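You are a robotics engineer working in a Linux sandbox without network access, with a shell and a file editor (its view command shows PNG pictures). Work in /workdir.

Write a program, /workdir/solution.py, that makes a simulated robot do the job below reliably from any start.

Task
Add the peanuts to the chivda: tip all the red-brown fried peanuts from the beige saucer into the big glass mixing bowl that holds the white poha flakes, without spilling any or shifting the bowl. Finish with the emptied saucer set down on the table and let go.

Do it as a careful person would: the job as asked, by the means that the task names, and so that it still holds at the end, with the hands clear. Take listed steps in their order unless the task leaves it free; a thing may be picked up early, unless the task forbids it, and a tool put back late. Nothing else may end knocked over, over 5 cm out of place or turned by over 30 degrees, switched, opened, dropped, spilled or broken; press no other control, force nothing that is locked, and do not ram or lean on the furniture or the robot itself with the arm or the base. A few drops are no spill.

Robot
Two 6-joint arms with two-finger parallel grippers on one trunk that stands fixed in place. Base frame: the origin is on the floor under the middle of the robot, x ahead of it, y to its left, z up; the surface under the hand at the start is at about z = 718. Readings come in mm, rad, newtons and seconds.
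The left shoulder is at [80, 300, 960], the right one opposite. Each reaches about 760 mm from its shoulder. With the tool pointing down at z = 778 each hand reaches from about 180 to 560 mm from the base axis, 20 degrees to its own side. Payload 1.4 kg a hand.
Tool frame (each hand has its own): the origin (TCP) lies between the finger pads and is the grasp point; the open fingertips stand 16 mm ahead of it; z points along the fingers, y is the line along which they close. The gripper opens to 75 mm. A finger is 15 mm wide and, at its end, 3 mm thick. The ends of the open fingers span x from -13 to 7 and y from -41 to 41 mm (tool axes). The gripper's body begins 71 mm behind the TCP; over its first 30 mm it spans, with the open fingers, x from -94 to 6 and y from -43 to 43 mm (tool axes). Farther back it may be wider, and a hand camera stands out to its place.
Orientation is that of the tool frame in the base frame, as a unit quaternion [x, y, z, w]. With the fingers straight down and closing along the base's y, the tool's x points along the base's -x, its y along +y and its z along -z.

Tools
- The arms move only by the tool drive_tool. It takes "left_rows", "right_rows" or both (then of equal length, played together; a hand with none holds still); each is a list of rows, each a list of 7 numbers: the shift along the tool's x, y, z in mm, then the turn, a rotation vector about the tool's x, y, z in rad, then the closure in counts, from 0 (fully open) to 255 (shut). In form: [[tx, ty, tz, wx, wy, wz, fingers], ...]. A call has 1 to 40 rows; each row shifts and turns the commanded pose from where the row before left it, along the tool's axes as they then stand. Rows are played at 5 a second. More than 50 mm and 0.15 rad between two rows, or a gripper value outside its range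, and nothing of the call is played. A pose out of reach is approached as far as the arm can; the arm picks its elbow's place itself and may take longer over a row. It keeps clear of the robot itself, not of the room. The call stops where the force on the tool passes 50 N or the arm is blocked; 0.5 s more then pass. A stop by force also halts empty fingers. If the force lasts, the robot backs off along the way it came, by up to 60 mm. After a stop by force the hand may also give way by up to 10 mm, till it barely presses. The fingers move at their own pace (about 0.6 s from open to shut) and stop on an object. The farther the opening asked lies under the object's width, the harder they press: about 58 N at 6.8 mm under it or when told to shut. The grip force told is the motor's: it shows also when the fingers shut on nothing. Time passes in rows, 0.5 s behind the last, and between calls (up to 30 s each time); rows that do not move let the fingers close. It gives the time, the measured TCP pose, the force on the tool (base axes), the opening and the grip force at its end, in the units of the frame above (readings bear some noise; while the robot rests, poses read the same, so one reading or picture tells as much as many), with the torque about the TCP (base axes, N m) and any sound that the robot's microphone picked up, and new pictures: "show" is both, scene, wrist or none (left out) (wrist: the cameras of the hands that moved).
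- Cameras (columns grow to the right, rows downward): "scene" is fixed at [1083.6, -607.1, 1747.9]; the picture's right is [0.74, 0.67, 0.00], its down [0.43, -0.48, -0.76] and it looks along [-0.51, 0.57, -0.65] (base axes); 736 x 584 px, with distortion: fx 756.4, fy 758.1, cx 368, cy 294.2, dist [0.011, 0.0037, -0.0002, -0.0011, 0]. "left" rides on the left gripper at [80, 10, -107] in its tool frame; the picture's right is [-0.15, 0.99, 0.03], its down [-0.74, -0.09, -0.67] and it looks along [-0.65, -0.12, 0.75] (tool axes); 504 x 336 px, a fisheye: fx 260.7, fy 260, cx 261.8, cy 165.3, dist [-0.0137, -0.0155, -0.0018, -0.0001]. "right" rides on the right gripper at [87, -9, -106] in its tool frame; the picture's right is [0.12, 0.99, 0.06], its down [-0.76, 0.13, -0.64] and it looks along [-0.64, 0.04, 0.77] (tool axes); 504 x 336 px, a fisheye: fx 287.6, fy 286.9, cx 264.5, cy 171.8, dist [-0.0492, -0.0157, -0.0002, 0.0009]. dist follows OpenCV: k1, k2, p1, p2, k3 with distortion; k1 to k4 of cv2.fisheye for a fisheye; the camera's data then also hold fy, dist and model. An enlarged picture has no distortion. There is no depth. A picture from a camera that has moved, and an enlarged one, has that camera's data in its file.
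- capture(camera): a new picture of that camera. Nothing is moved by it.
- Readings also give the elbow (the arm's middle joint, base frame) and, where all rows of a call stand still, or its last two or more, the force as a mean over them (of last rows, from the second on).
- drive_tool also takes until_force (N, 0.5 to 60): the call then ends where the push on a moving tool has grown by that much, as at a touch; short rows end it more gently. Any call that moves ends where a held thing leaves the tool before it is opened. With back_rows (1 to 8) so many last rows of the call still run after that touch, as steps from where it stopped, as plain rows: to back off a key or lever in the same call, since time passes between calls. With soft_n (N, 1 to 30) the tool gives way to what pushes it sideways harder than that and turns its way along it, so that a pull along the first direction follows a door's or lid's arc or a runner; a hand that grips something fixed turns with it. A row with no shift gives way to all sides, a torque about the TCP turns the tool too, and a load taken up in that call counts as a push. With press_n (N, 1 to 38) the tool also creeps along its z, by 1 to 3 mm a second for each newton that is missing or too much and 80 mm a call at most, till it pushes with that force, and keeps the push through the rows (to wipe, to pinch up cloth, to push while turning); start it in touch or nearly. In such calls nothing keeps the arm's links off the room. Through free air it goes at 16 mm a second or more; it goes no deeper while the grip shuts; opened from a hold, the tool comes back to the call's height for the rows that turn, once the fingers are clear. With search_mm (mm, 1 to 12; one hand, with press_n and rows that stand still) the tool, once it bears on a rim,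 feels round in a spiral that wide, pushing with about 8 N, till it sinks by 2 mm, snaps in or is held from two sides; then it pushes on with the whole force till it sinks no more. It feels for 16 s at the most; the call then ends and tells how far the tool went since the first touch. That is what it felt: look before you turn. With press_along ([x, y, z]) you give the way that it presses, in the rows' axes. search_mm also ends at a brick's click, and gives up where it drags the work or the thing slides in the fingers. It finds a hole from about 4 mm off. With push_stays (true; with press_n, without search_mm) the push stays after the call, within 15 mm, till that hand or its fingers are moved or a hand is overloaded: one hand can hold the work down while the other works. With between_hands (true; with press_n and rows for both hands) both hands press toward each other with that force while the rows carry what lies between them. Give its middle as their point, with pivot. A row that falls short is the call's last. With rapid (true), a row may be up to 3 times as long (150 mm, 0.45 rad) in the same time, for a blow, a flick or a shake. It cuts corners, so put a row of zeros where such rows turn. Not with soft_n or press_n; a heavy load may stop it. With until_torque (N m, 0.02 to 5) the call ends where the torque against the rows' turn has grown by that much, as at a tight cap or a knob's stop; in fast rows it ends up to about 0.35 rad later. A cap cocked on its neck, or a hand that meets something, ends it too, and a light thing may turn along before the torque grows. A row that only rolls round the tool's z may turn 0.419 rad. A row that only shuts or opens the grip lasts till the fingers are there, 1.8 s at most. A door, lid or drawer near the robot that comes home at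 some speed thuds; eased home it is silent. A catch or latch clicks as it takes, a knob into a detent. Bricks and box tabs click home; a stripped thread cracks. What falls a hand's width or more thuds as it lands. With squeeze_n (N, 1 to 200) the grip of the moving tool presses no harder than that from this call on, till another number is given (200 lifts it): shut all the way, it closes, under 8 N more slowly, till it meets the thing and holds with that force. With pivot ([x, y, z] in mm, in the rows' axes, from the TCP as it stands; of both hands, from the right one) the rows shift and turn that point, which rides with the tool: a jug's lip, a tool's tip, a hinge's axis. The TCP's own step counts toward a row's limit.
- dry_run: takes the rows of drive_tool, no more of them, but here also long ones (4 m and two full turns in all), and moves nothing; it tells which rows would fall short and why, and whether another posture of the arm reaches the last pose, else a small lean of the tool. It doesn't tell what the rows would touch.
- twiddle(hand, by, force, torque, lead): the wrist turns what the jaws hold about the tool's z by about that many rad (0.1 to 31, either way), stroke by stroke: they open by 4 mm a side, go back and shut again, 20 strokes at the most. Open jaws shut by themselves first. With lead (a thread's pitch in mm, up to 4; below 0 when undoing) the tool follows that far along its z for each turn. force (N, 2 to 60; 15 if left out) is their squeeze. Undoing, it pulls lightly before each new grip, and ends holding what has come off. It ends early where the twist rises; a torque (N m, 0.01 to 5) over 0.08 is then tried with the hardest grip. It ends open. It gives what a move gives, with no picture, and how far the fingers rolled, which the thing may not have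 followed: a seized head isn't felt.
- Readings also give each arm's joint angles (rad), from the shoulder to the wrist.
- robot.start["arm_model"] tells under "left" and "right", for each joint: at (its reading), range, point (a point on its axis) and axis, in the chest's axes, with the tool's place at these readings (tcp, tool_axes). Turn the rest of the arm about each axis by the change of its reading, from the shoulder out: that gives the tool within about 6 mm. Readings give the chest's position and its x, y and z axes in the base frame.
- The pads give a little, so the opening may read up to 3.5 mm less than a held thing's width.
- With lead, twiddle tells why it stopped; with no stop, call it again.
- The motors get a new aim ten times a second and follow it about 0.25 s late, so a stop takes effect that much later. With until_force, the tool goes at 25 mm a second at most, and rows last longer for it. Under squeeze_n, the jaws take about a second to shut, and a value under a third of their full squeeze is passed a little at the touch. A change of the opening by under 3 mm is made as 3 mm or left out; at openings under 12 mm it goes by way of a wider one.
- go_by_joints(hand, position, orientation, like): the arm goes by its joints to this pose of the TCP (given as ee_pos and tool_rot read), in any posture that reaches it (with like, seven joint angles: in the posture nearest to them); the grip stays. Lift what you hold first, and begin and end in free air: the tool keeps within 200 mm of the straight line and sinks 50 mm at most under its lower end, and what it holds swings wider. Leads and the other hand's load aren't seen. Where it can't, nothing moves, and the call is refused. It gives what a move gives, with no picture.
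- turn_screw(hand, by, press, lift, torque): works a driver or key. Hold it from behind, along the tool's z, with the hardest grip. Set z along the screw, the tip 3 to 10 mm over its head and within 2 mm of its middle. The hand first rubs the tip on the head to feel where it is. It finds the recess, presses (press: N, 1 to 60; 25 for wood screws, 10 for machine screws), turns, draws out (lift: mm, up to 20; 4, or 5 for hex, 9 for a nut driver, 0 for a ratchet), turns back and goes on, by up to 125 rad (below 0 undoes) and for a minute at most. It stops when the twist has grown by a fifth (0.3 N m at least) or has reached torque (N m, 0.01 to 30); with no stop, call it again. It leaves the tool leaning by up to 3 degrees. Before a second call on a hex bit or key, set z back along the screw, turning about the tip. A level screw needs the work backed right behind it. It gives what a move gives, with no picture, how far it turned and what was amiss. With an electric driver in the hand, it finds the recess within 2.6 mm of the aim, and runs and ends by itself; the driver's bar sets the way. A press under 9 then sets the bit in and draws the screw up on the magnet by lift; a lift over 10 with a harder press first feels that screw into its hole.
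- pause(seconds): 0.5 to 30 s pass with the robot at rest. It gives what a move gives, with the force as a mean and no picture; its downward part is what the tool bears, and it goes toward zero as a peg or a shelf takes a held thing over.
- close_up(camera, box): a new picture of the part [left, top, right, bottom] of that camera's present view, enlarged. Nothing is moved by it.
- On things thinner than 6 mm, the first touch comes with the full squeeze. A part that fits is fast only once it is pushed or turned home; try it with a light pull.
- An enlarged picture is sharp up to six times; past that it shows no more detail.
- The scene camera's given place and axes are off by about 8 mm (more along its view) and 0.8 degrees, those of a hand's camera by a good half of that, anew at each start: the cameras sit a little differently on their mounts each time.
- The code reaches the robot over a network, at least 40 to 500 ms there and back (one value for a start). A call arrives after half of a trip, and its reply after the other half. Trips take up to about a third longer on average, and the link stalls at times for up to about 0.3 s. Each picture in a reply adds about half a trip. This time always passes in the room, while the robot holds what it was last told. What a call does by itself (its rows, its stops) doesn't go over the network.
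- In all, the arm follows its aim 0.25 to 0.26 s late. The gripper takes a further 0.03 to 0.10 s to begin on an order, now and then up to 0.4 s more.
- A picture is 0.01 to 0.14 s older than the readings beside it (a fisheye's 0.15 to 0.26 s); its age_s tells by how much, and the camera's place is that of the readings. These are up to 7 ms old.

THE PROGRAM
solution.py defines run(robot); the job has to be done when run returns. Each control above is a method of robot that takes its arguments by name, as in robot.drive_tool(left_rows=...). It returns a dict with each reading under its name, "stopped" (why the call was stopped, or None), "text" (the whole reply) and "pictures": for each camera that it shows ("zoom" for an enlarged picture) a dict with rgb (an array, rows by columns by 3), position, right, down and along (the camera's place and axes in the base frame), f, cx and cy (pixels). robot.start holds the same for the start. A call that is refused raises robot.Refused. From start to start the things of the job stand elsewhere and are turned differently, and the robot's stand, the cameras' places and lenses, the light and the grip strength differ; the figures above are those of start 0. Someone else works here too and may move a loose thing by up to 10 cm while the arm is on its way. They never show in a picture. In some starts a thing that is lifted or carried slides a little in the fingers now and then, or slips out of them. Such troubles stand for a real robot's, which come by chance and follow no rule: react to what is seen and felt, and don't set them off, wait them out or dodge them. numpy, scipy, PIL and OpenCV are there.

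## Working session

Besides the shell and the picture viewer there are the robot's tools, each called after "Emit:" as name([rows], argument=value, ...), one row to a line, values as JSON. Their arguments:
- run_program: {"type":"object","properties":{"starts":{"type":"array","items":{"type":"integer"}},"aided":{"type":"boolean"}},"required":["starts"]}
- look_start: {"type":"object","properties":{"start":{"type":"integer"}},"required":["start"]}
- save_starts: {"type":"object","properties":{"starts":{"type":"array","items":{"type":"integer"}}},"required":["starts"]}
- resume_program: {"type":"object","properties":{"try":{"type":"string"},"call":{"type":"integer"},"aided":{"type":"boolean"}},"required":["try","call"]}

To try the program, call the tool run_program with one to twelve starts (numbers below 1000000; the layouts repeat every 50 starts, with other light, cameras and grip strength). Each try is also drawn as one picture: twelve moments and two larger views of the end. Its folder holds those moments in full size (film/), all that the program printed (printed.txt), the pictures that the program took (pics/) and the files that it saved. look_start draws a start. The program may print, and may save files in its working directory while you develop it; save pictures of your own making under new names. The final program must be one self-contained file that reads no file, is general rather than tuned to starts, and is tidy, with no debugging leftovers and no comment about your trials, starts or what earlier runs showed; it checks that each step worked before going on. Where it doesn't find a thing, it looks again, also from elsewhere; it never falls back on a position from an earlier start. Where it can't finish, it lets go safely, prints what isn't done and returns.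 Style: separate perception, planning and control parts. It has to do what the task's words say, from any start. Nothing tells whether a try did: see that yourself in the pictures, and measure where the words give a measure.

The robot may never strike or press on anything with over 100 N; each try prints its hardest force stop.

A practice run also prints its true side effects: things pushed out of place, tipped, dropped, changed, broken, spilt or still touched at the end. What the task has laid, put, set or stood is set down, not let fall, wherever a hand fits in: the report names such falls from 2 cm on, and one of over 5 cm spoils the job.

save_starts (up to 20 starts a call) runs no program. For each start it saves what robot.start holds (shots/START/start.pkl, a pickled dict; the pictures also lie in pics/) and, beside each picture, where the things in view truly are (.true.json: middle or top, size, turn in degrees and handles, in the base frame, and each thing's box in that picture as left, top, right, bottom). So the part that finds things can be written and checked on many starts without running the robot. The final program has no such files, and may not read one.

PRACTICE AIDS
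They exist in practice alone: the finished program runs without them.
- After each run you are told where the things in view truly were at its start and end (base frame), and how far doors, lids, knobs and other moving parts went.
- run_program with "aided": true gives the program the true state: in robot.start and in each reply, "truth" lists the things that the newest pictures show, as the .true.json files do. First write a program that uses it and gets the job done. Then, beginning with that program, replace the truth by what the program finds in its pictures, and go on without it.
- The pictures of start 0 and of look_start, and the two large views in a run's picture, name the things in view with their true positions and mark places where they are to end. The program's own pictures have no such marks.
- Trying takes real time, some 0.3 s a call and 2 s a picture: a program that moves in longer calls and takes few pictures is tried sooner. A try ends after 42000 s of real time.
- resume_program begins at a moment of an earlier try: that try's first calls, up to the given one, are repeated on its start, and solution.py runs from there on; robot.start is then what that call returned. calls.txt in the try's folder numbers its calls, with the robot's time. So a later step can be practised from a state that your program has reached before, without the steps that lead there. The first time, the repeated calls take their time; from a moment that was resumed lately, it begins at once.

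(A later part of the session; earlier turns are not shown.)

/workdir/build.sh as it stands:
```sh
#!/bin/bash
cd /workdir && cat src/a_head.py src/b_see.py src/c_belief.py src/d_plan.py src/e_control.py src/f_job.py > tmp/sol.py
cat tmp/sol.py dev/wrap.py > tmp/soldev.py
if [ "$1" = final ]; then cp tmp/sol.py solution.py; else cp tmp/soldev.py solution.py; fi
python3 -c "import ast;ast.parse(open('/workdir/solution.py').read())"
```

Emit:
resume_program(try="095_start237", call=27, aided=true)

```text
start 237: the program ran to its end; ended at 57 s after 3 calls; force stops 0; side effects: spilled 3 ml or g; spilled 3 ml, and the words allow no drop; something was spilt; picture: runs/097_start237/film.png
truly, at the start (base frame, mm): saucer of fried peanuts middle [405.0, -47.0, 736.0], turned 157.0 degrees; glass mixing bowl middle [715.0, 158.0, 786.0], turned -110.0 degrees; spoon middle [616.0, -249.0, 730.0], turned 15.0 degrees; teaspoon middle [637.0, -304.0, 729.0], turned -2.0 degrees; napkin middle [647.0, -442.0, 724.0], its own corners [[548.0, -349.0, 723.0], [548.0, -355.0, 724.0], [555.0, -353.0, 725.0], [558.0, -350.0, 726.0]], 26% lying open; saucer of chana dal middle [659.0, 473.0, 733.0], turned -70.0 degrees; steel snack bowl middle [540.0, 585.0, 742.0], turned -99.0 degrees; round wooden board middle [713.0, 177.0, 734.0], turned -88.0 degrees; flowered plate middle [677.0, -83.0, 734.0], turned -60.0 degrees; openwork place mat middle [733.0, 180.0, 723.0], turned -88.0 degrees; salt cup middle [803.0, -292.0, 733.0], turned -46.0 degrees; kitchen scale tare button middle [528.0, 695.0, 740.0], slid to -0.0 (shut 0.0, open 2.0); artificial fir tree middle [823.0, 331.0, 799.0], turned -88.0 degrees; steel snack bowl middle [685.0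, 606.0, 742.0], turned -88.0 degrees; chilli cup middle [794.0, -167.0, 733.0], turned -96.0 degrees
truly, at the end (base frame, mm): saucer of fried peanuts middle [471.0, 37.0, 736.0], turned 179.0 degrees; glass mixing bowl middle [715.0, 158.0, 786.0], turned -110.0 degrees; flowered plate middle [677.0, -83.0, 734.0], turned -60.0 degrees; round wooden board middle [713.0, 177.0, 734.0], turned -88.0 degrees; openwork place mat middle [733.0, 180.0, 723.0], turned -88.0 degrees; artificial spider plant middle [824.0, -19.0, 816.0], turned -88.0 degrees; spoon middle [616.0, -249.0, 730.0], turned 15.0 degrees; chilli cup middle [794.0, -167.0, 733.0], turned -96.0 degrees; artificial parsley plant middle [893.0, 51.0, 794.0], turned -88.0 degrees; teaspoon middle [637.0, -304.0, 729.0], turned -2.0 degrees
truly, parts that move: kitchen scale tare button slides from 0 (shut) to 2 (open) mm: -0 at the start, -0 to -0 on the way, -0 at the end
5.1 52.6
0.0 40.9 stopped in row 18 (left hand): the held thing left the tool; the commanded pose is now the measured one [(0, [471.0, 37.0, 736.0])]
```

```bash
cd /workdir && ./build.sh final && grep -n -E "^(WALL|LEEWAY|SHALLOW|NEAR|HOVER|AJAR|NARROW)" solution.py && grep -c . solution.py
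```

```text
655:WALL = 45 * DEG     # slope of the saucer's wall
656:WALL_LENGTH = 0.45  # from its edge to its foot, in radii
657:LEEWAY = 22.5       # how far short of that foot the TCP stays, so that the outer finger clears the table
658:SHALLOW = 9.0       # how far back from the grip the fingers can shut without catching a peanut
661:NEAR = 39.0         # how far back from the grip the fingers are lined up with the wall
663:HOVER = (64.0, 35.0)                                # how far back and up from the grip the approach begins
1005:AJAR = 15.0                     # the opening for going over the saucer's edge and along its wall
1006:NARROW = 10.0                   # that for going deeper, which leaves a peanut no room beside the wall
1007:WALL_OPENING = (1.5, 8.0)       # what the opening reads with that wall, and nothing else, between the pads
1133
```

Emit:
run_program(starts=[342,343,344,345,346,347,348,349,350,351,352,353])

```text
start 342: the program ran to its end; ended at 169 s after 81 calls; force stops 0; side effects: none; picture: runs/098_start342/film.png
truly, at the start (base frame, mm): saucer of fried peanuts middle [441.0, -260.0, 840.0], turned 21.0 degrees; glass mixing bowl middle [734.0, 25.0, 896.0], turned 69.0 degrees; saucer of chana dal middle [565.0, 361.0, 836.0], turned -126.0 degrees; steel snack bowl middle [462.0, 506.0, 847.0], turned -110.0 degrees; flowered plate middle [702.0, -236.0, 837.0], turned -56.0 degrees; spoon middle [679.0, -412.0, 834.0], turned 23.0 degrees; kitchen scale tare button middle [483.0, 636.0, 845.0], slid to -0.0 (shut 0.0, open 2.0); steel snack bowl middle [624.0, 573.0, 847.0], turned -98.0 degrees; teaspoon middle [702.0, -504.0, 832.0], turned 0.0 degrees; round wooden board middle [718.0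, 60.0, 838.0], turned -84.0 degrees; openwork place mat middle [741.0, 65.0, 825.0], turned -84.0 degrees; artificial fir tree middle [829.0, 243.0, 911.0], turned -84.0 degrees; kitchen scale middle [564.0, 709.0, 834.0], turned -81.0 degrees
truly, at the end (base frame, mm): saucer of fried peanuts middle [438.0, -253.0, 840.0], turned 21.0 degrees; glass mixing bowl middle [734.0, 25.0, 896.0], turned 69.0 degrees; saucer of chana dal middle [565.0, 361.0, 836.0], turned -126.0 degrees
truly, parts that move: kitchen scale tare button slides from 0 (shut) to 2 (open) mm: -0 at the start, -0 to -0 on the way, -0 at the end
Done: the saucer was tipped out over the bowl and stands empty on the table.

start 343: the program ran to its end; ended at 157 s after 65 calls; force stops 0; side effects: none; picture: runs/098_start343/film.png
truly, at the start (base frame, mm): saucer of fried peanuts middle [334.0, -208.0, 804.0], turned -117.0 degrees; glass mixing bowl middle [714.0, 28.0, 858.0], turned -86.0 degrees; saucer of chana dal middle [568.0, 360.0, 801.0], turned -76.0 degrees; spoon middle [592.0, -393.0, 798.0], turned 0.0 degrees; teaspoon middle [578.0, -446.0, 797.0], turned -14.0 degrees; steel snack bowl middle [548.0, 511.0, 811.0], turned -65.0 degrees; flowered plate middle [652.0, -223.0, 802.0], turned -64.0 degrees; salt cup middle [729.0, -433.0, 801.0], turned -38.0 degrees; napkin middle [596.0, -608.0, 791.0], its own corners [[495.0, -501.0, 790.0], [495.0, -508.0, 791.0], [503.0, -506.0, 792.0], [506.0, -503.0, 794.0]], 26% lying open; steel snack bowl middle [696.0, 533.0, 811.0], turned -68.0 degrees; round wooden board middle [709.0, 55.0, 802.0], turned -92.0 degrees; kitchen scale tare button middle [555.0, 668.0, 809.0], slid to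 -0.0 (shut 0.0, open 2.0); openwork place mat middle [731.0, 57.0, 790.0], turned -92.0 degrees; artificial spider plant middle [815.0, -163.0, 888.0], turned -92.0 degrees
truly, at the end (base frame, mm): saucer of fried peanuts middle [332.0, -202.0, 804.0], turned -126.0 degrees; glass mixing bowl middle [714.0, 28.0, 858.0], turned -86.0 degrees; saucer of chana dal middle [568.0, 360.0, 801.0], turned -76.0 degrees
truly, parts that move: kitchen scale tare button slides from 0 (shut) to 2 (open) mm: -0 at the start, -0 to -0 on the way, -0 at the end
Done: the saucer was tipped out over the bowl and stands empty on the table.

start 344: the program ran to its end; ended at 192 s after 99 calls; force stops 0; side effects: none; picture: runs/098_start344/film.png
truly, at the start (base frame, mm): saucer of fried peanuts middle [412.0, -135.0, 823.0], turned -86.0 degrees; glass mixing bowl middle [684.0, 114.0, 879.0], turned 19.0 degrees; spoon middle [544.0, -309.0, 818.0], turned -46.0 degrees; teaspoon middle [567.0, -416.0, 815.0], turned -17.0 degrees; saucer of chana dal middle [603.0, 448.0, 820.0], turned -112.0 degrees; flowered plate middle [640.0, -171.0, 821.0], turned -61.0 degrees; steel snack bowl middle [482.0, 600.0, 830.0], turned -136.0 degrees; round wooden board middle [682.0, 117.0, 822.0], turned -89.0 degrees; napkin middle [605.0, -567.0, 810.0], its own corners [[496.0, -464.0, 809.0], [496.0, -470.0, 810.0], [503.0, -468.0, 811.0], [507.0, -465.0, 813.0]], 26% lying open; openwork place mat middle [705.0, 120.0, 809.0], turned -89.0 degrees; salt cup middle [757.0, -334.0, 820.0], turned -80.0 degrees; artificial fir tree middle [805.0, 287.0, 895.0], turned -89.0 degrees; steel snack bowl middle [659.0, 611.0, 830.0], turned -104.0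 degrees; turmeric cup middle [796.0, -437.0, 820.0], turned -62.0 degrees; artificial spider plant middle [803.0, -100.0, 909.0], turned -89.0 degrees
truly, at the end (base frame, mm): saucer of fried peanuts middle [405.0, -116.0, 823.0], turned -90.0 degrees; glass mixing bowl middle [684.0, 114.0, 879.0], turned 19.0 degrees; saucer of chana dal middle [603.0, 448.0, 820.0], turned -112.0 degrees; teaspoon middle [567.0, -416.0, 815.0], turned -17.0 degrees; spoon middle [544.0, -309.0, 818.0], turned -46.0 degrees; steel snack bowl middle [482.0, 600.0, 830.0], turned -136.0 degrees; napkin middle [605.0, -567.0, 810.0], its own corners [[496.0, -464.0, 809.0], [496.0, -470.0, 810.0], [503.0, -468.0, 811.0], [507.0, -465.0, 813.0]], 26% lying open
Done: the saucer was tipped out over the bowl and stands empty on the table.

start 345: the program ran to its end; ended at 166 s after 79 calls; force stops 0; side effects: none; picture: runs/098_start345/film.png
truly, at the start (base frame, mm): saucer of fried peanuts middle [359.0, -54.0, 831.0], turned -57.0 degrees; glass mixing bowl middle [773.0, 107.0, 887.0], turned 35.0 degrees; spoon middle [580.0, -369.0, 824.0], turned 3.0 degrees; saucer of chana dal middle [642.0, 422.0, 827.0], turned -67.0 degrees; teaspoon middle [624.0, -446.0, 823.0], turned -7.0 degrees; flowered plate middle [673.0, -190.0, 828.0], turned -66.0 degrees; steel snack bowl middle [604.0, 570.0, 838.0], turned -75.0 degrees; napkin middle [597.0, -591.0, 817.0], its own corners [[496.0, -475.0, 816.0], [495.0, -481.0, 817.0], [503.0, -480.0, 818.0], [507.0, -477.0, 820.0]], 26% lying open; round wooden board middle [745.0, 101.0, 829.0], turned -94.0 degrees; salt cup middle [787.0, -413.0, 827.0], turned -101.0 degrees; chilli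 cup middle [808.0, -276.0, 827.0], turned -72.0 degrees; openwork place mat middle [768.0, 102.0, 816.0], turned -94.0 degrees; turmeric cup middle [772.0, -520.0, 827.0], turned -68.0 degrees
truly, at the end (base frame, mm): saucer of fried peanuts middle [361.0, -53.0, 831.0], turned -56.0 degrees; glass mixing bowl middle [773.0, 107.0, 887.0], turned 35.0 degrees; spoon middle [580.0, -369.0, 824.0], turned 3.0 degrees; saucer of chana dal middle [642.0, 422.0, 827.0], turned -67.0 degrees; teaspoon middle [624.0, -446.0, 823.0], turned -7.0 degrees; napkin middle [597.0, -591.0, 817.0], its own corners [[496.0, -475.0, 816.0], [495.0, -481.0, 817.0], [503.0, -480.0, 818.0], [507.0, -477.0, 820.0]], 26% lying open
Done: the saucer was tipped out over the bowl and stands empty on the table.

start 346: the program ran to its end; ended at 166 s after 86 calls; force stops 0; side effects: none; picture: runs/098_start346/film.png
truly, at the start (base frame, mm): saucer of fried peanuts middle [364.0, -184.0, 771.0], turned 161.0 degrees; glass mixing bowl middle [634.0, 66.0, 822.0], turned -5.0 degrees; spoon middle [490.0, -383.0, 766.0], turned 5.0 degrees; saucer of chana dal middle [574.0, 360.0, 768.0], turned -70.0 degrees; steel snack bowl middle [478.0, 484.0, 778.0], turned -107.0 degrees; flowered plate middle [581.0, -193.0, 769.0], turned -62.0 degrees; teaspoon middle [561.0, -434.0, 764.0], turned 4.0 degrees; napkin middle [542.0, -549.0, 759.0], its own corners [[446.0, -454.0, 758.0], [446.0, -461.0, 759.0], [453.0, -459.0, 760.0], [456.0, -456.0, 761.0]], 26% lying open; salt cup middle [675.0, -384.0, 768.0], turned -118.0 degrees; kitchen scale tare button middle [440.0, 591.0, 776.0], slid to -0.0 (shut 0.0, open 2.0); steel snack bowl middle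 [623.0, 500.0, 778.0], turned -102.0 degrees; round wooden board middle [623.0, 65.0, 770.0], turned -90.0 degrees; artificial fir tree middle [737.0, 216.0, 837.0], turned -90.0 degrees; openwork place mat middle [643.0, 68.0, 758.0], turned -90.0 degrees; turmeric cup middle [716.0, -447.0, 768.0], turned -142.0 degrees; artificial spider plant middle [728.0, -132.0, 847.0], turned -90.0 degrees
truly, at the end (base frame, mm): saucer of fried peanuts middle [362.0, -173.0, 771.0], turned 167.0 degrees; glass mixing bowl middle [634.0, 66.0, 822.0], turned -5.0 degrees; steel snack bowl middle [478.0, 484.0, 778.0], turned -107.0 degrees; saucer of chana dal middle [574.0, 360.0, 768.0], turned -70.0 degrees; spoon middle [490.0, -383.0, 766.0], turned 5.0 degrees; napkin middle [542.0, -549.0, 759.0], its own corners [[446.0, -454.0, 758.0], [446.0, -461.0, 759.0], [453.0, -459.0, 760.0], [456.0, -456.0, 761.0]], 26% lying open; kitchen scale tare button middle [440.0, 591.0, 776.0], slid to -0.0 (shut 0.0, open 2.0)
truly, parts that move: kitchen scale tare button slides from 0 (shut) to 2 (open) mm: -0 at the start, -0 to -0 on the way, -0 at the end
Done: the saucer was tipped out over the bowl and stands empty on the table.

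start 347: the program ran to its end; ended at 180 s after 81 calls; force stops 0; side effects: none; picture: runs/098_start347/film.png
truly, at the start (base frame, mm): saucer of fried peanuts middle [351.0, -155.0, 838.0], turned -139.0 degrees; glass mixing bowl middle [765.0, 183.0, 895.0], turned -142.0 degrees; teaspoon middle [561.0, -329.0, 830.0], turned 29.0 degrees; spoon middle [614.0, -238.0, 832.0], turned -24.0 degrees; napkin middle [598.0, -499.0, 825.0], its own corners [[500.0, -382.0, 824.0], [499.0, -388.0, 825.0], [508.0, -387.0, 826.0], [512.0, -384.0, 827.0]], 26% lying open; flowered plate middle [680.0, -103.0, 836.0], turned -67.0 degrees; round wooden board middle [755.0, 183.0, 836.0], turned -95.0 degrees; salt cup middle [769.0, -364.0, 835.0], turned -107.0 degrees; saucer of chana dal middle [726.0, 511.0, 835.0], turned -116.0 degrees; openwork place mat middle [778.0, 184.0, 824.0], turned -95.0 degrees; turmeric cup middle [792.0, -470.0, 835.0], turned -51.0 degrees
truly, at the end (base frame, mm): saucer of fried peanuts middle [356.0, -160.0, 838.0], turned -135.0 degrees; glass mixing bowl middle [765.0, 183.0, 895.0], turned -142.0 degrees; napkin middle [598.0, -499.0, 825.0], its own corners [[500.0, -382.0, 824.0], [499.0, -388.0, 825.0], [508.0, -387.0, 826.0], [512.0, -384.0, 827.0]], 26% lying open; teaspoon middle [561.0, -329.0, 830.0], turned 29.0 degrees
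Done: the saucer was tipped out over the bowl and stands empty on the table.

start 348: the program ran to its end; ended at 133 s after 60 calls; force stops 0; side effects: none; picture: runs/098_start348/film.png
truly, at the start (base frame, mm): saucer of fried peanuts middle [354.0, -95.0, 751.0], turned 163.0 degrees; glass mixing bowl middle [721.0, 113.0, 802.0], turned 144.0 degrees; spoon middle [550.0, -283.0, 745.0], turned 16.0 degrees; teaspoon middle [600.0, -360.0, 744.0], turned 4.0 degrees; saucer of chana dal middle [614.0, 422.0, 748.0], turned -91.0 degrees; steel snack bowl middle [536.0, 537.0, 757.0], turned -132.0 degrees; napkin middle [592.0, -492.0, 739.0], its own corners [[496.0, -392.0, 738.0], [496.0, -398.0, 739.0], [503.0, -397.0, 740.0], [507.0, -394.0, 741.0]], 26% lying open; flowered plate middle [642.0, -130.0, 749.0], turned -63.0 degrees; salt cup middle [723.0, -345.0, 748.0], turned -140.0 degrees; round wooden board middle [694.0, 132.0, 749.0], turned -91.0 degrees; openwork place mat middle [714.0, 134.0, 738.0], turned -91.0 degrees; turmeric cup middle [755.0, -422.0, 748.0], turned -51.0 degrees; kitchen scale tare button middle [517.0, 684.0, 756.0], slid to -0.0 (shut 0.0, open 2.0); artificial fir tree middle [814.0, 282.0, 817.0], turned -91.0 degrees; sugar cup middle [806.0, -329.0, 750.0], turned -79.0 degrees; steel snack bowl middle [682.0, 603.0, 757.0], turned -78.0 degrees
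truly, at the end (base frame, mm): saucer of fried peanuts middle [351.0, -90.0, 751.0], turned 156.0 degrees; glass mixing bowl middle [721.0, 113.0, 802.0], turned 144.0 degrees
truly, parts that move: kitchen scale tare button slides from 0 (shut) to 2 (open) mm: -0 at the start, -0 to -0 on the way, -0 at the end
Done: the saucer was tipped out over the bowl and stands empty on the table.

start 349: the program ran to its end; ended at 148 s after 71 calls; force stops 0; side effects: none; picture: runs/098_start349/film.png
truly, at the start (base frame, mm): saucer of fried peanuts middle [420.0, 65.0, 885.0], turned 102.0 degrees; glass mixing bowl middle [804.0, 308.0, 943.0], turned -141.0 degrees; teaspoon middle [703.0, -225.0, 877.0], turned -10.0 degrees
truly, at the end (base frame, mm): saucer of fried peanuts middle [421.0, 70.0, 885.0], turned 104.0 degrees; glass mixing bowl middle [804.0, 308.0, 943.0], turned -141.0 degrees; teaspoon middle [703.0, -225.0, 877.0], turned -10.0 degrees
Done: the saucer was tipped out over the bowl and stands empty on the table.

start 350: the program ran to its end; ended at 149 s after 60 calls; force stops 0; side effects: none; picture: runs/098_start350/film.png
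truly, at the start (base frame, mm): saucer of fried peanuts middle [370.0, 54.0, 731.0], turned 52.0 degrees; glass mixing bowl middle [672.0, 216.0, 781.0], turned 95.0 degrees; teaspoon middle [600.0, -271.0, 724.0], turned 2.0 degrees; spoon middle [587.0, -186.0, 726.0], turned -14.0 degrees; saucer of chana dal middle [549.0, 499.0, 728.0], turned -84.0 degrees; napkin middle [667.0, -407.0, 720.0], its own corners [[560.0, -324.0, 718.0], [561.0, -330.0, 720.0], [567.0, -327.0, 721.0], [570.0, -324.0, 722.0]], 26% lying open; round wooden board middle [677.0, 216.0, 730.0], turned -83.0 degrees; steel snack bowl middle [449.0, 614.0, 738.0], turned -131.0 degrees; openwork place mat middle [697.0, 221.0, 719.0], turned -83.0 degrees; flowered plate middle [664.0, -47.0, 729.0], turned -55.0 degrees; artificial fir tree middle [773.0, 380.0, 796.0], turned -83.0 degrees; salt cup middle [781.0, -255.0, 729.0], turned -53.0 degrees; steel snack bowl middle [625.0, 630.0, 738.0], turned -50.0 degrees; turmeric cup middle [806.0, -333.0, 729.0], turned -102.0 degrees
truly, at the end (base frame, mm): saucer of fried peanuts middle [365.0, 62.0, 731.0], turned 54.0 degrees; glass mixing bowl middle [672.0, 216.0, 781.0], turned 95.0 degrees; steel snack bowl middle [449.0, 614.0, 738.0], turned -131.0 degrees; saucer of chana dal middle [549.0, 499.0, 728.0], turned -84.0 degrees
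Done: the saucer was tipped out over the bowl and stands empty on the table.

start 351: the program ran to its end; ended at 146 s after 70 calls; force stops 0; side effects: none; picture: runs/098_start351/film.png
truly, at the start (base frame, mm): saucer of fried peanuts middle [370.0, -30.0, 815.0], turned -177.0 degrees; glass mixing bowl middle [700.0, 130.0, 871.0], turned -63.0 degrees; spoon middle [562.0, -281.0, 810.0], turned 3.0 degrees; saucer of chana dal middle [533.0, 453.0, 812.0], turned -58.0 degrees; teaspoon middle [604.0, -369.0, 807.0], turned -24.0 degrees; flowered plate middle [658.0, -121.0, 813.0], turned -59.0 degrees; napkin middle [635.0, -520.0, 802.0], its own corners [[522.0, -419.0, 801.0], [523.0, -426.0, 802.0], [530.0, -424.0, 803.0], [534.0, -420.0, 805.0]], 26% lying open; round wooden board middle [690.0, 170.0, 814.0], turned -87.0 degrees; steel snack bowl middle [498.0, 620.0, 822.0], turned -122.0 degrees; openwork place mat middle [712.0, 174.0, 801.0], turned -87.0 degrees; salt cup middle [784.0, -353.0, 812.0], turned -142.0 degrees; chilli cup middle [783.0, -207.0, 812.0], turned -102.0 degrees; artificial fir tree middle [808.0, 344.0, 886.0], turned -87.0 degrees; steel snack bowl middle [629.0, 636.0, 822.0], turned -124.0 degrees
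truly, at the end (base frame, mm): saucer of fried peanuts middle [374.0, -23.0, 815.0], turned -175.0 degrees; glass mixing bowl middle [700.0, 130.0, 871.0], turned -63.0 degrees; saucer of chana dal middle [533.0, 453.0, 812.0], turned -58.0 degrees
Done: the saucer was tipped out over the bowl and stands empty on the table.

start 352: the program ran to its end; ended at 146 s after 67 calls; force stops 0; side effects: none; picture: runs/098_start352/film.png
truly, at the start (base frame, mm): saucer of fried peanuts middle [357.0, -258.0, 785.0], turned -173.0 degrees; glass mixing bowl middle [724.0, 80.0, 837.0], turned 111.0 degrees; spoon middle [553.0, -328.0, 780.0], turned -27.0 degrees; saucer of chana dal middle [612.0, 375.0, 782.0], turned -55.0 degrees; teaspoon middle [576.0, -427.0, 779.0], turned 7.0 degrees; flowered plate middle [639.0, -190.0, 783.0], turned -66.0 degrees; steel snack bowl middle [581.0, 526.0, 792.0], turned -146.0 degrees; napkin middle [574.0, -552.0, 773.0], its own corners [[482.0, -448.0, 772.0], [482.0, -454.0, 773.0], [489.0, -452.0, 774.0], [492.0, -450.0, 776.0]], 26% lying open; salt cup middle [706.0, -424.0, 783.0], turned -54.0 degrees; steel snack bowl middle [713.0, 478.0, 792.0], turned -51.0 degrees; kitchen scale tare button middle [552.0, 644.0, 790.0], slid to -0.0 (shut 0.0, open 2.0); round wooden board middle [701.0, 71.0, 784.0], turned -94.0 degrees; openwork place mat middle [722.0, 73.0, 772.0], turned -94.0 degrees; chilli cup middle [799.0, -333.0, 783.0], turned -76.0 degrees; artificial spider plant middle [794.0, -138.0, 868.0], turned -94.0 degrees; artificial fir tree middle [828.0, 218.0, 856.0], turned -94.0 degrees
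truly, at the end (base frame, mm): saucer of fried peanuts middle [356.0, -254.0, 785.0], turned 180.0 degrees; glass mixing bowl middle [724.0, 80.0, 837.0], turned 111.0 degrees; saucer of chana dal middle [612.0, 375.0, 782.0], turned -55.0 degrees
truly, parts that move: kitchen scale tare button slides from 0 (shut) to 2 (open) mm: -0 at the start, -0 to -0 on the way, -0 at the end
Done: the saucer was tipped out over the bowl and stands empty on the table.

start 353: the program ran to its end; ended at 147 s after 72 calls; force stops 0; side effects: none; picture: runs/098_start353/film.png
truly, at the start (base frame, mm): saucer of fried peanuts middle [419.0, -180.0, 741.0], turned -52.0 degrees; glass mixing bowl middle [709.0, 58.0, 791.0], turned -4.0 degrees; saucer of chana dal middle [552.0, 365.0, 738.0], turned -127.0 degrees; spoon middle [577.0, -325.0, 735.0], turned -14.0 degrees; teaspoon middle [573.0, -386.0, 734.0], turned -19.0 degrees; steel snack bowl middle [543.0, 511.0, 747.0], turned -124.0 degrees; flowered plate middle [665.0, -170.0, 739.0], turned -60.0 degrees; salt cup middle [712.0, -322.0, 738.0], turned -86.0 degrees; napkin middle [633.0, -531.0, 729.0], its own corners [[534.0, -437.0, 728.0], [534.0, -443.0, 729.0], [541.0, -441.0, 730.0], [544.0, -438.0, 731.0]], 26% lying open; kitchen scale tare button middle [519.0, 641.0, 745.0], slid to -0.0 (shut 0.0, open 2.0); steel snack bowl middle [693.0, 515.0, 747.0], turned -113.0 degrees; round wooden board middle [702.0, 93.0, 739.0], turned -88.0 degrees; openwork place mat middle [723.0, 96.0, 728.0], turned -88.0 degrees; turmeric cup middle [761.0, -477.0, 738.0], turned -101.0 degrees; chilli cup middle [811.0, -318.0, 738.0], turned -106.0 degrees; artificial fir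 tree middle [815.0, 248.0, 807.0], turned -88.0 degrees
truly, at the end (base frame, mm): saucer of fried peanuts middle [415.0, -179.0, 741.0], turned -50.0 degrees; glass mixing bowl middle [709.0, 58.0, 791.0], turned -4.0 degrees; saucer of chana dal middle [552.0, 365.0, 738.0], turned -127.0 degrees
truly, parts that move: kitchen scale tare button slides from 0 (shut) to 2 (open) mm: -0 at the start, -0 to -0 on the way, -0 at the end
Done: the saucer was tipped out over the bowl and stands empty on the table.
```

```bash
cd /workdir && ls runs/098_start342/film && cat > tmp/ends.py <<'E'
import glob,cv2,numpy as np,sys
t=[];u=[]
for d in sorted(glob.glob(f'/workdir/runs/{sys.argv[1]}_*')):
    F=sorted(glob.glob(d+'/film/*.png')+glob.glob(d+'/film/*.jpg'));im=cv2.imread(F[11])
    t.append(cv2.putText(cv2.resize(im,(500,397),interpolation=cv2.INTER_AREA),d[-3:],(2,14),0,.5,(0,255,255)))
    calls=open(d+'/calls.txt').readlines();n=max(i for i,l in enumerate(calls) if 'pause' in l)
    p=[f for f in sorted(glob.glob(d+'/pics/*.png')) if '/000_' not in f]
    im=cv2.imread(p[sum('capture' in l for l in calls[:n])])
    u.append(cv2.putText(cv2.resize(im,(500,333)),d[-3:],(2,14),0,.5,(0,255,255)))
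for k,a in enumerate((t,u)):
    a+=[a[0]*0]*(-len(a)%4)
    cv2.imwrite(f'/workdir/tmp/m{k}.png',np.vstack([np.hstack(a[i:i+4]) for i in range(0,len(a),4)]))
E
python3 tmp/ends.py 098
```

```text
00_0s.png
01_9s.png
02_22s.png
03_35s.png
04_46s.png
05_63s.png
06_76s.png
07_97s.png
08_115s.png
09_130s.png
10_153s.png
11_169s.png
```

View /workdir/tmp/m0.png

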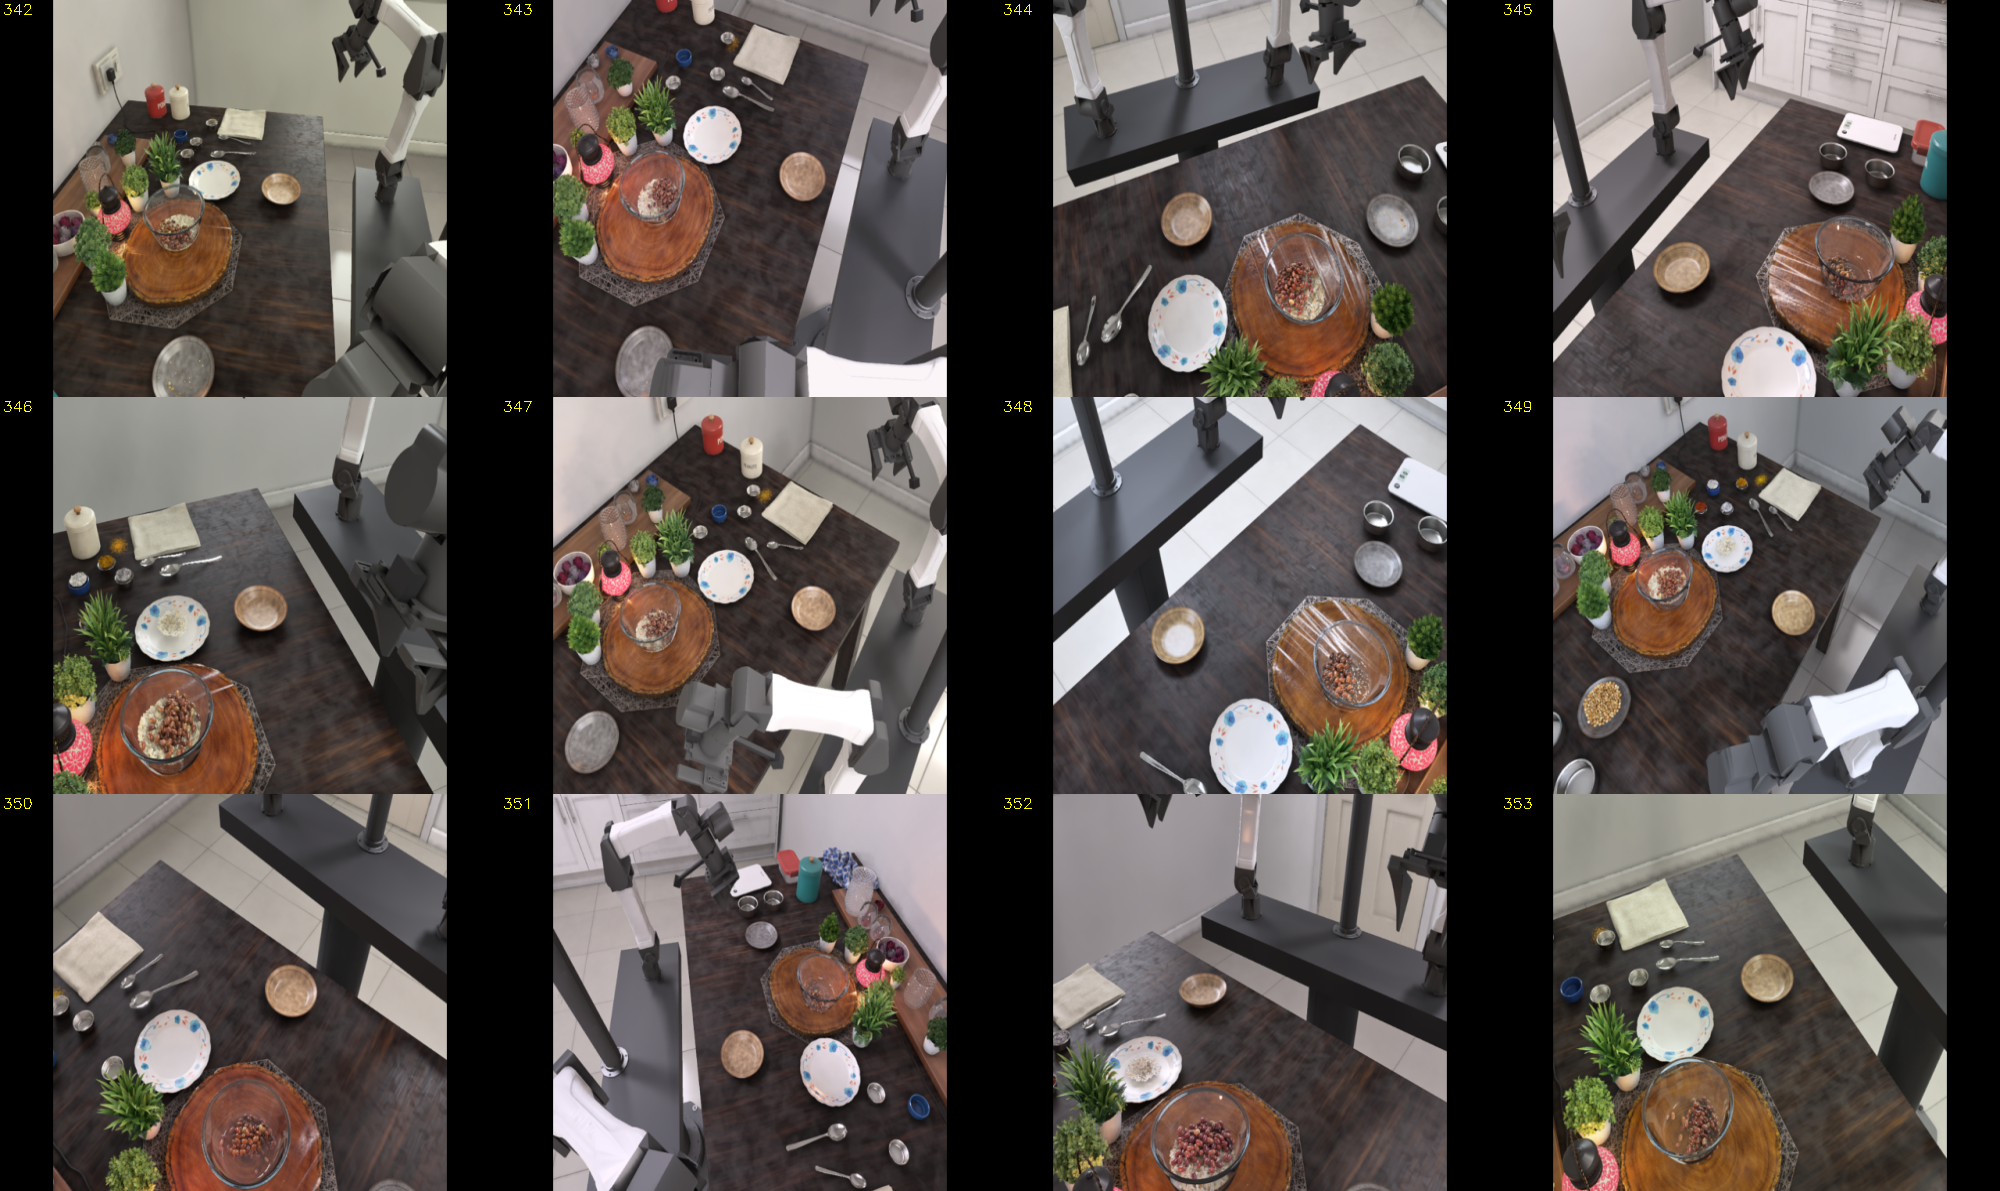

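View /workdir/tmp/m1.png

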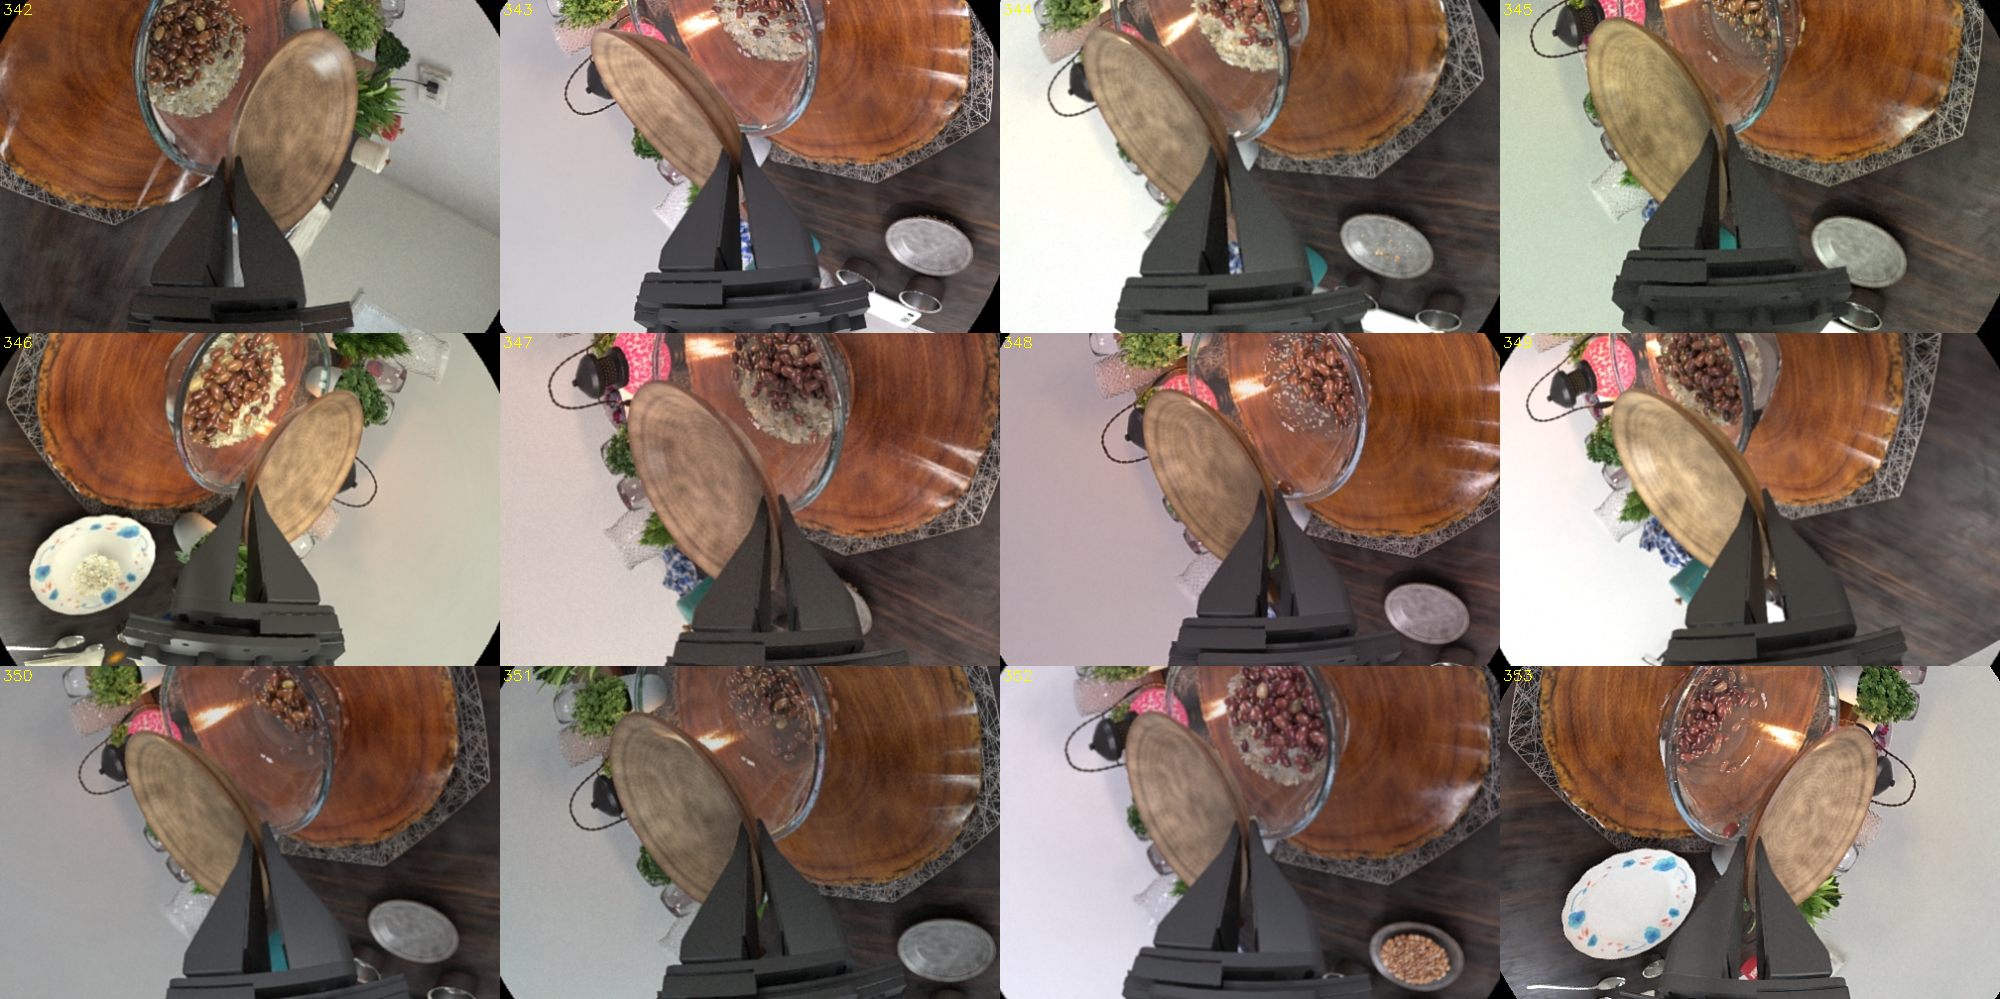

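```bash
cd /workdir && cat > tmp/tips.py <<'E'
import glob,cv2,numpy as np,sys
rows=[]
for s in sys.argv[1:]:
    d='/workdir/runs/'+s;calls=open(d+'/calls.txt').readlines();n=max(i for i,l in enumerate(calls) if 'pause' in l)
    p=[f for f in sorted(glob.glob(d+'/pics/*.png')) if '/000_' not in f];k=sum('capture' in l for l in calls[:n])
    g=lambda f:(255*(cv2.imread(f)/255)**.75).astype(np.uint8)
    r=[cv2.resize(g(f)[90:230,185:325],(420,420),interpolation=cv2.INTER_CUBIC) for f in p[k-1:k+2]]+[cv2.resize(g(p[-1])[0:250,130:380],(420,420),interpolation=cv2.INTER_CUBIC)]
    rows.append(cv2.putText(np.hstack(r),s,(2,14),0,.5,(0,255,255)))
cv2.imwrite('/workdir/tmp/m0.png',np.vstack(rows))
E
python3 tmp/tips.py 098_start348 098_start353
```

```text
(no output)
```

View /workdir/tmp/m0.png

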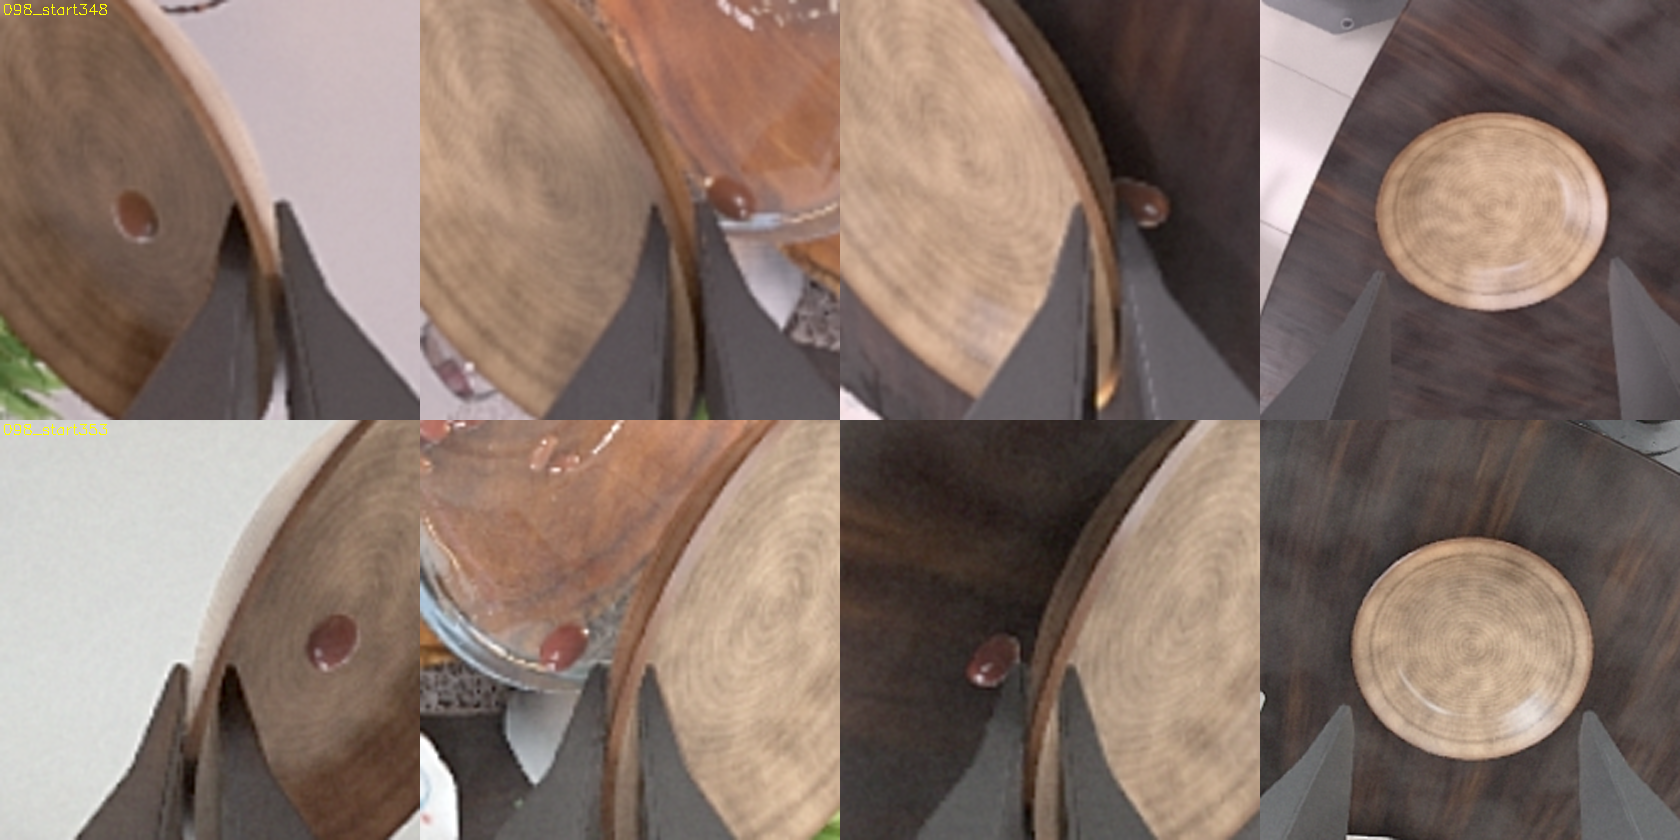

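```bash
cd /workdir && cat > tmp/tilts.py <<'E'
# montage of the last picture before each try's last pause (tipped), and the one after it (level)
import glob,cv2,numpy as np,sys
t=[]
for r in sys.argv[2:]:
  for d in sorted(glob.glob(f'/workdir/runs/{r}_*')):
    calls=open(d+'/calls.txt').readlines();N=[i for i,l in enumerate(calls) if 'pause' in l]
    if not N: continue
    p=[f for f in sorted(glob.glob(d+'/pics/*.png')) if '/000_' not in f and 'scene' not in f]
    allp=[f for f in sorted(glob.glob(d+'/pics/*.png')) if '/000_' not in f];k=sum('capture' in l for l in calls[:N[-1]+2])
    g=lambda f:(255*(cv2.imread(f)/255)**.7).astype(np.uint8)
    t.append(cv2.putText(np.hstack([g(f)[60:240,170:340] for f in (allp[k-1],allp[min(k+1,len(allp)-1)])]),d.split('/')[-1].replace('start',''),(2,14),0,.5,(0,0,255)))
t+=[t[0]*0]*(-len(t)%5)
cv2.imwrite(f'/workdir/tmp/{sys.argv[1]}.png',np.vstack([np.hstack(t[i:i+5]) for i in range(0,len(t),5)]))
E
python3 tmp/tilts.py m0 089 095 098; python3 tmp/tilts.py m1 070 082 088
```

```text
(no output)
```

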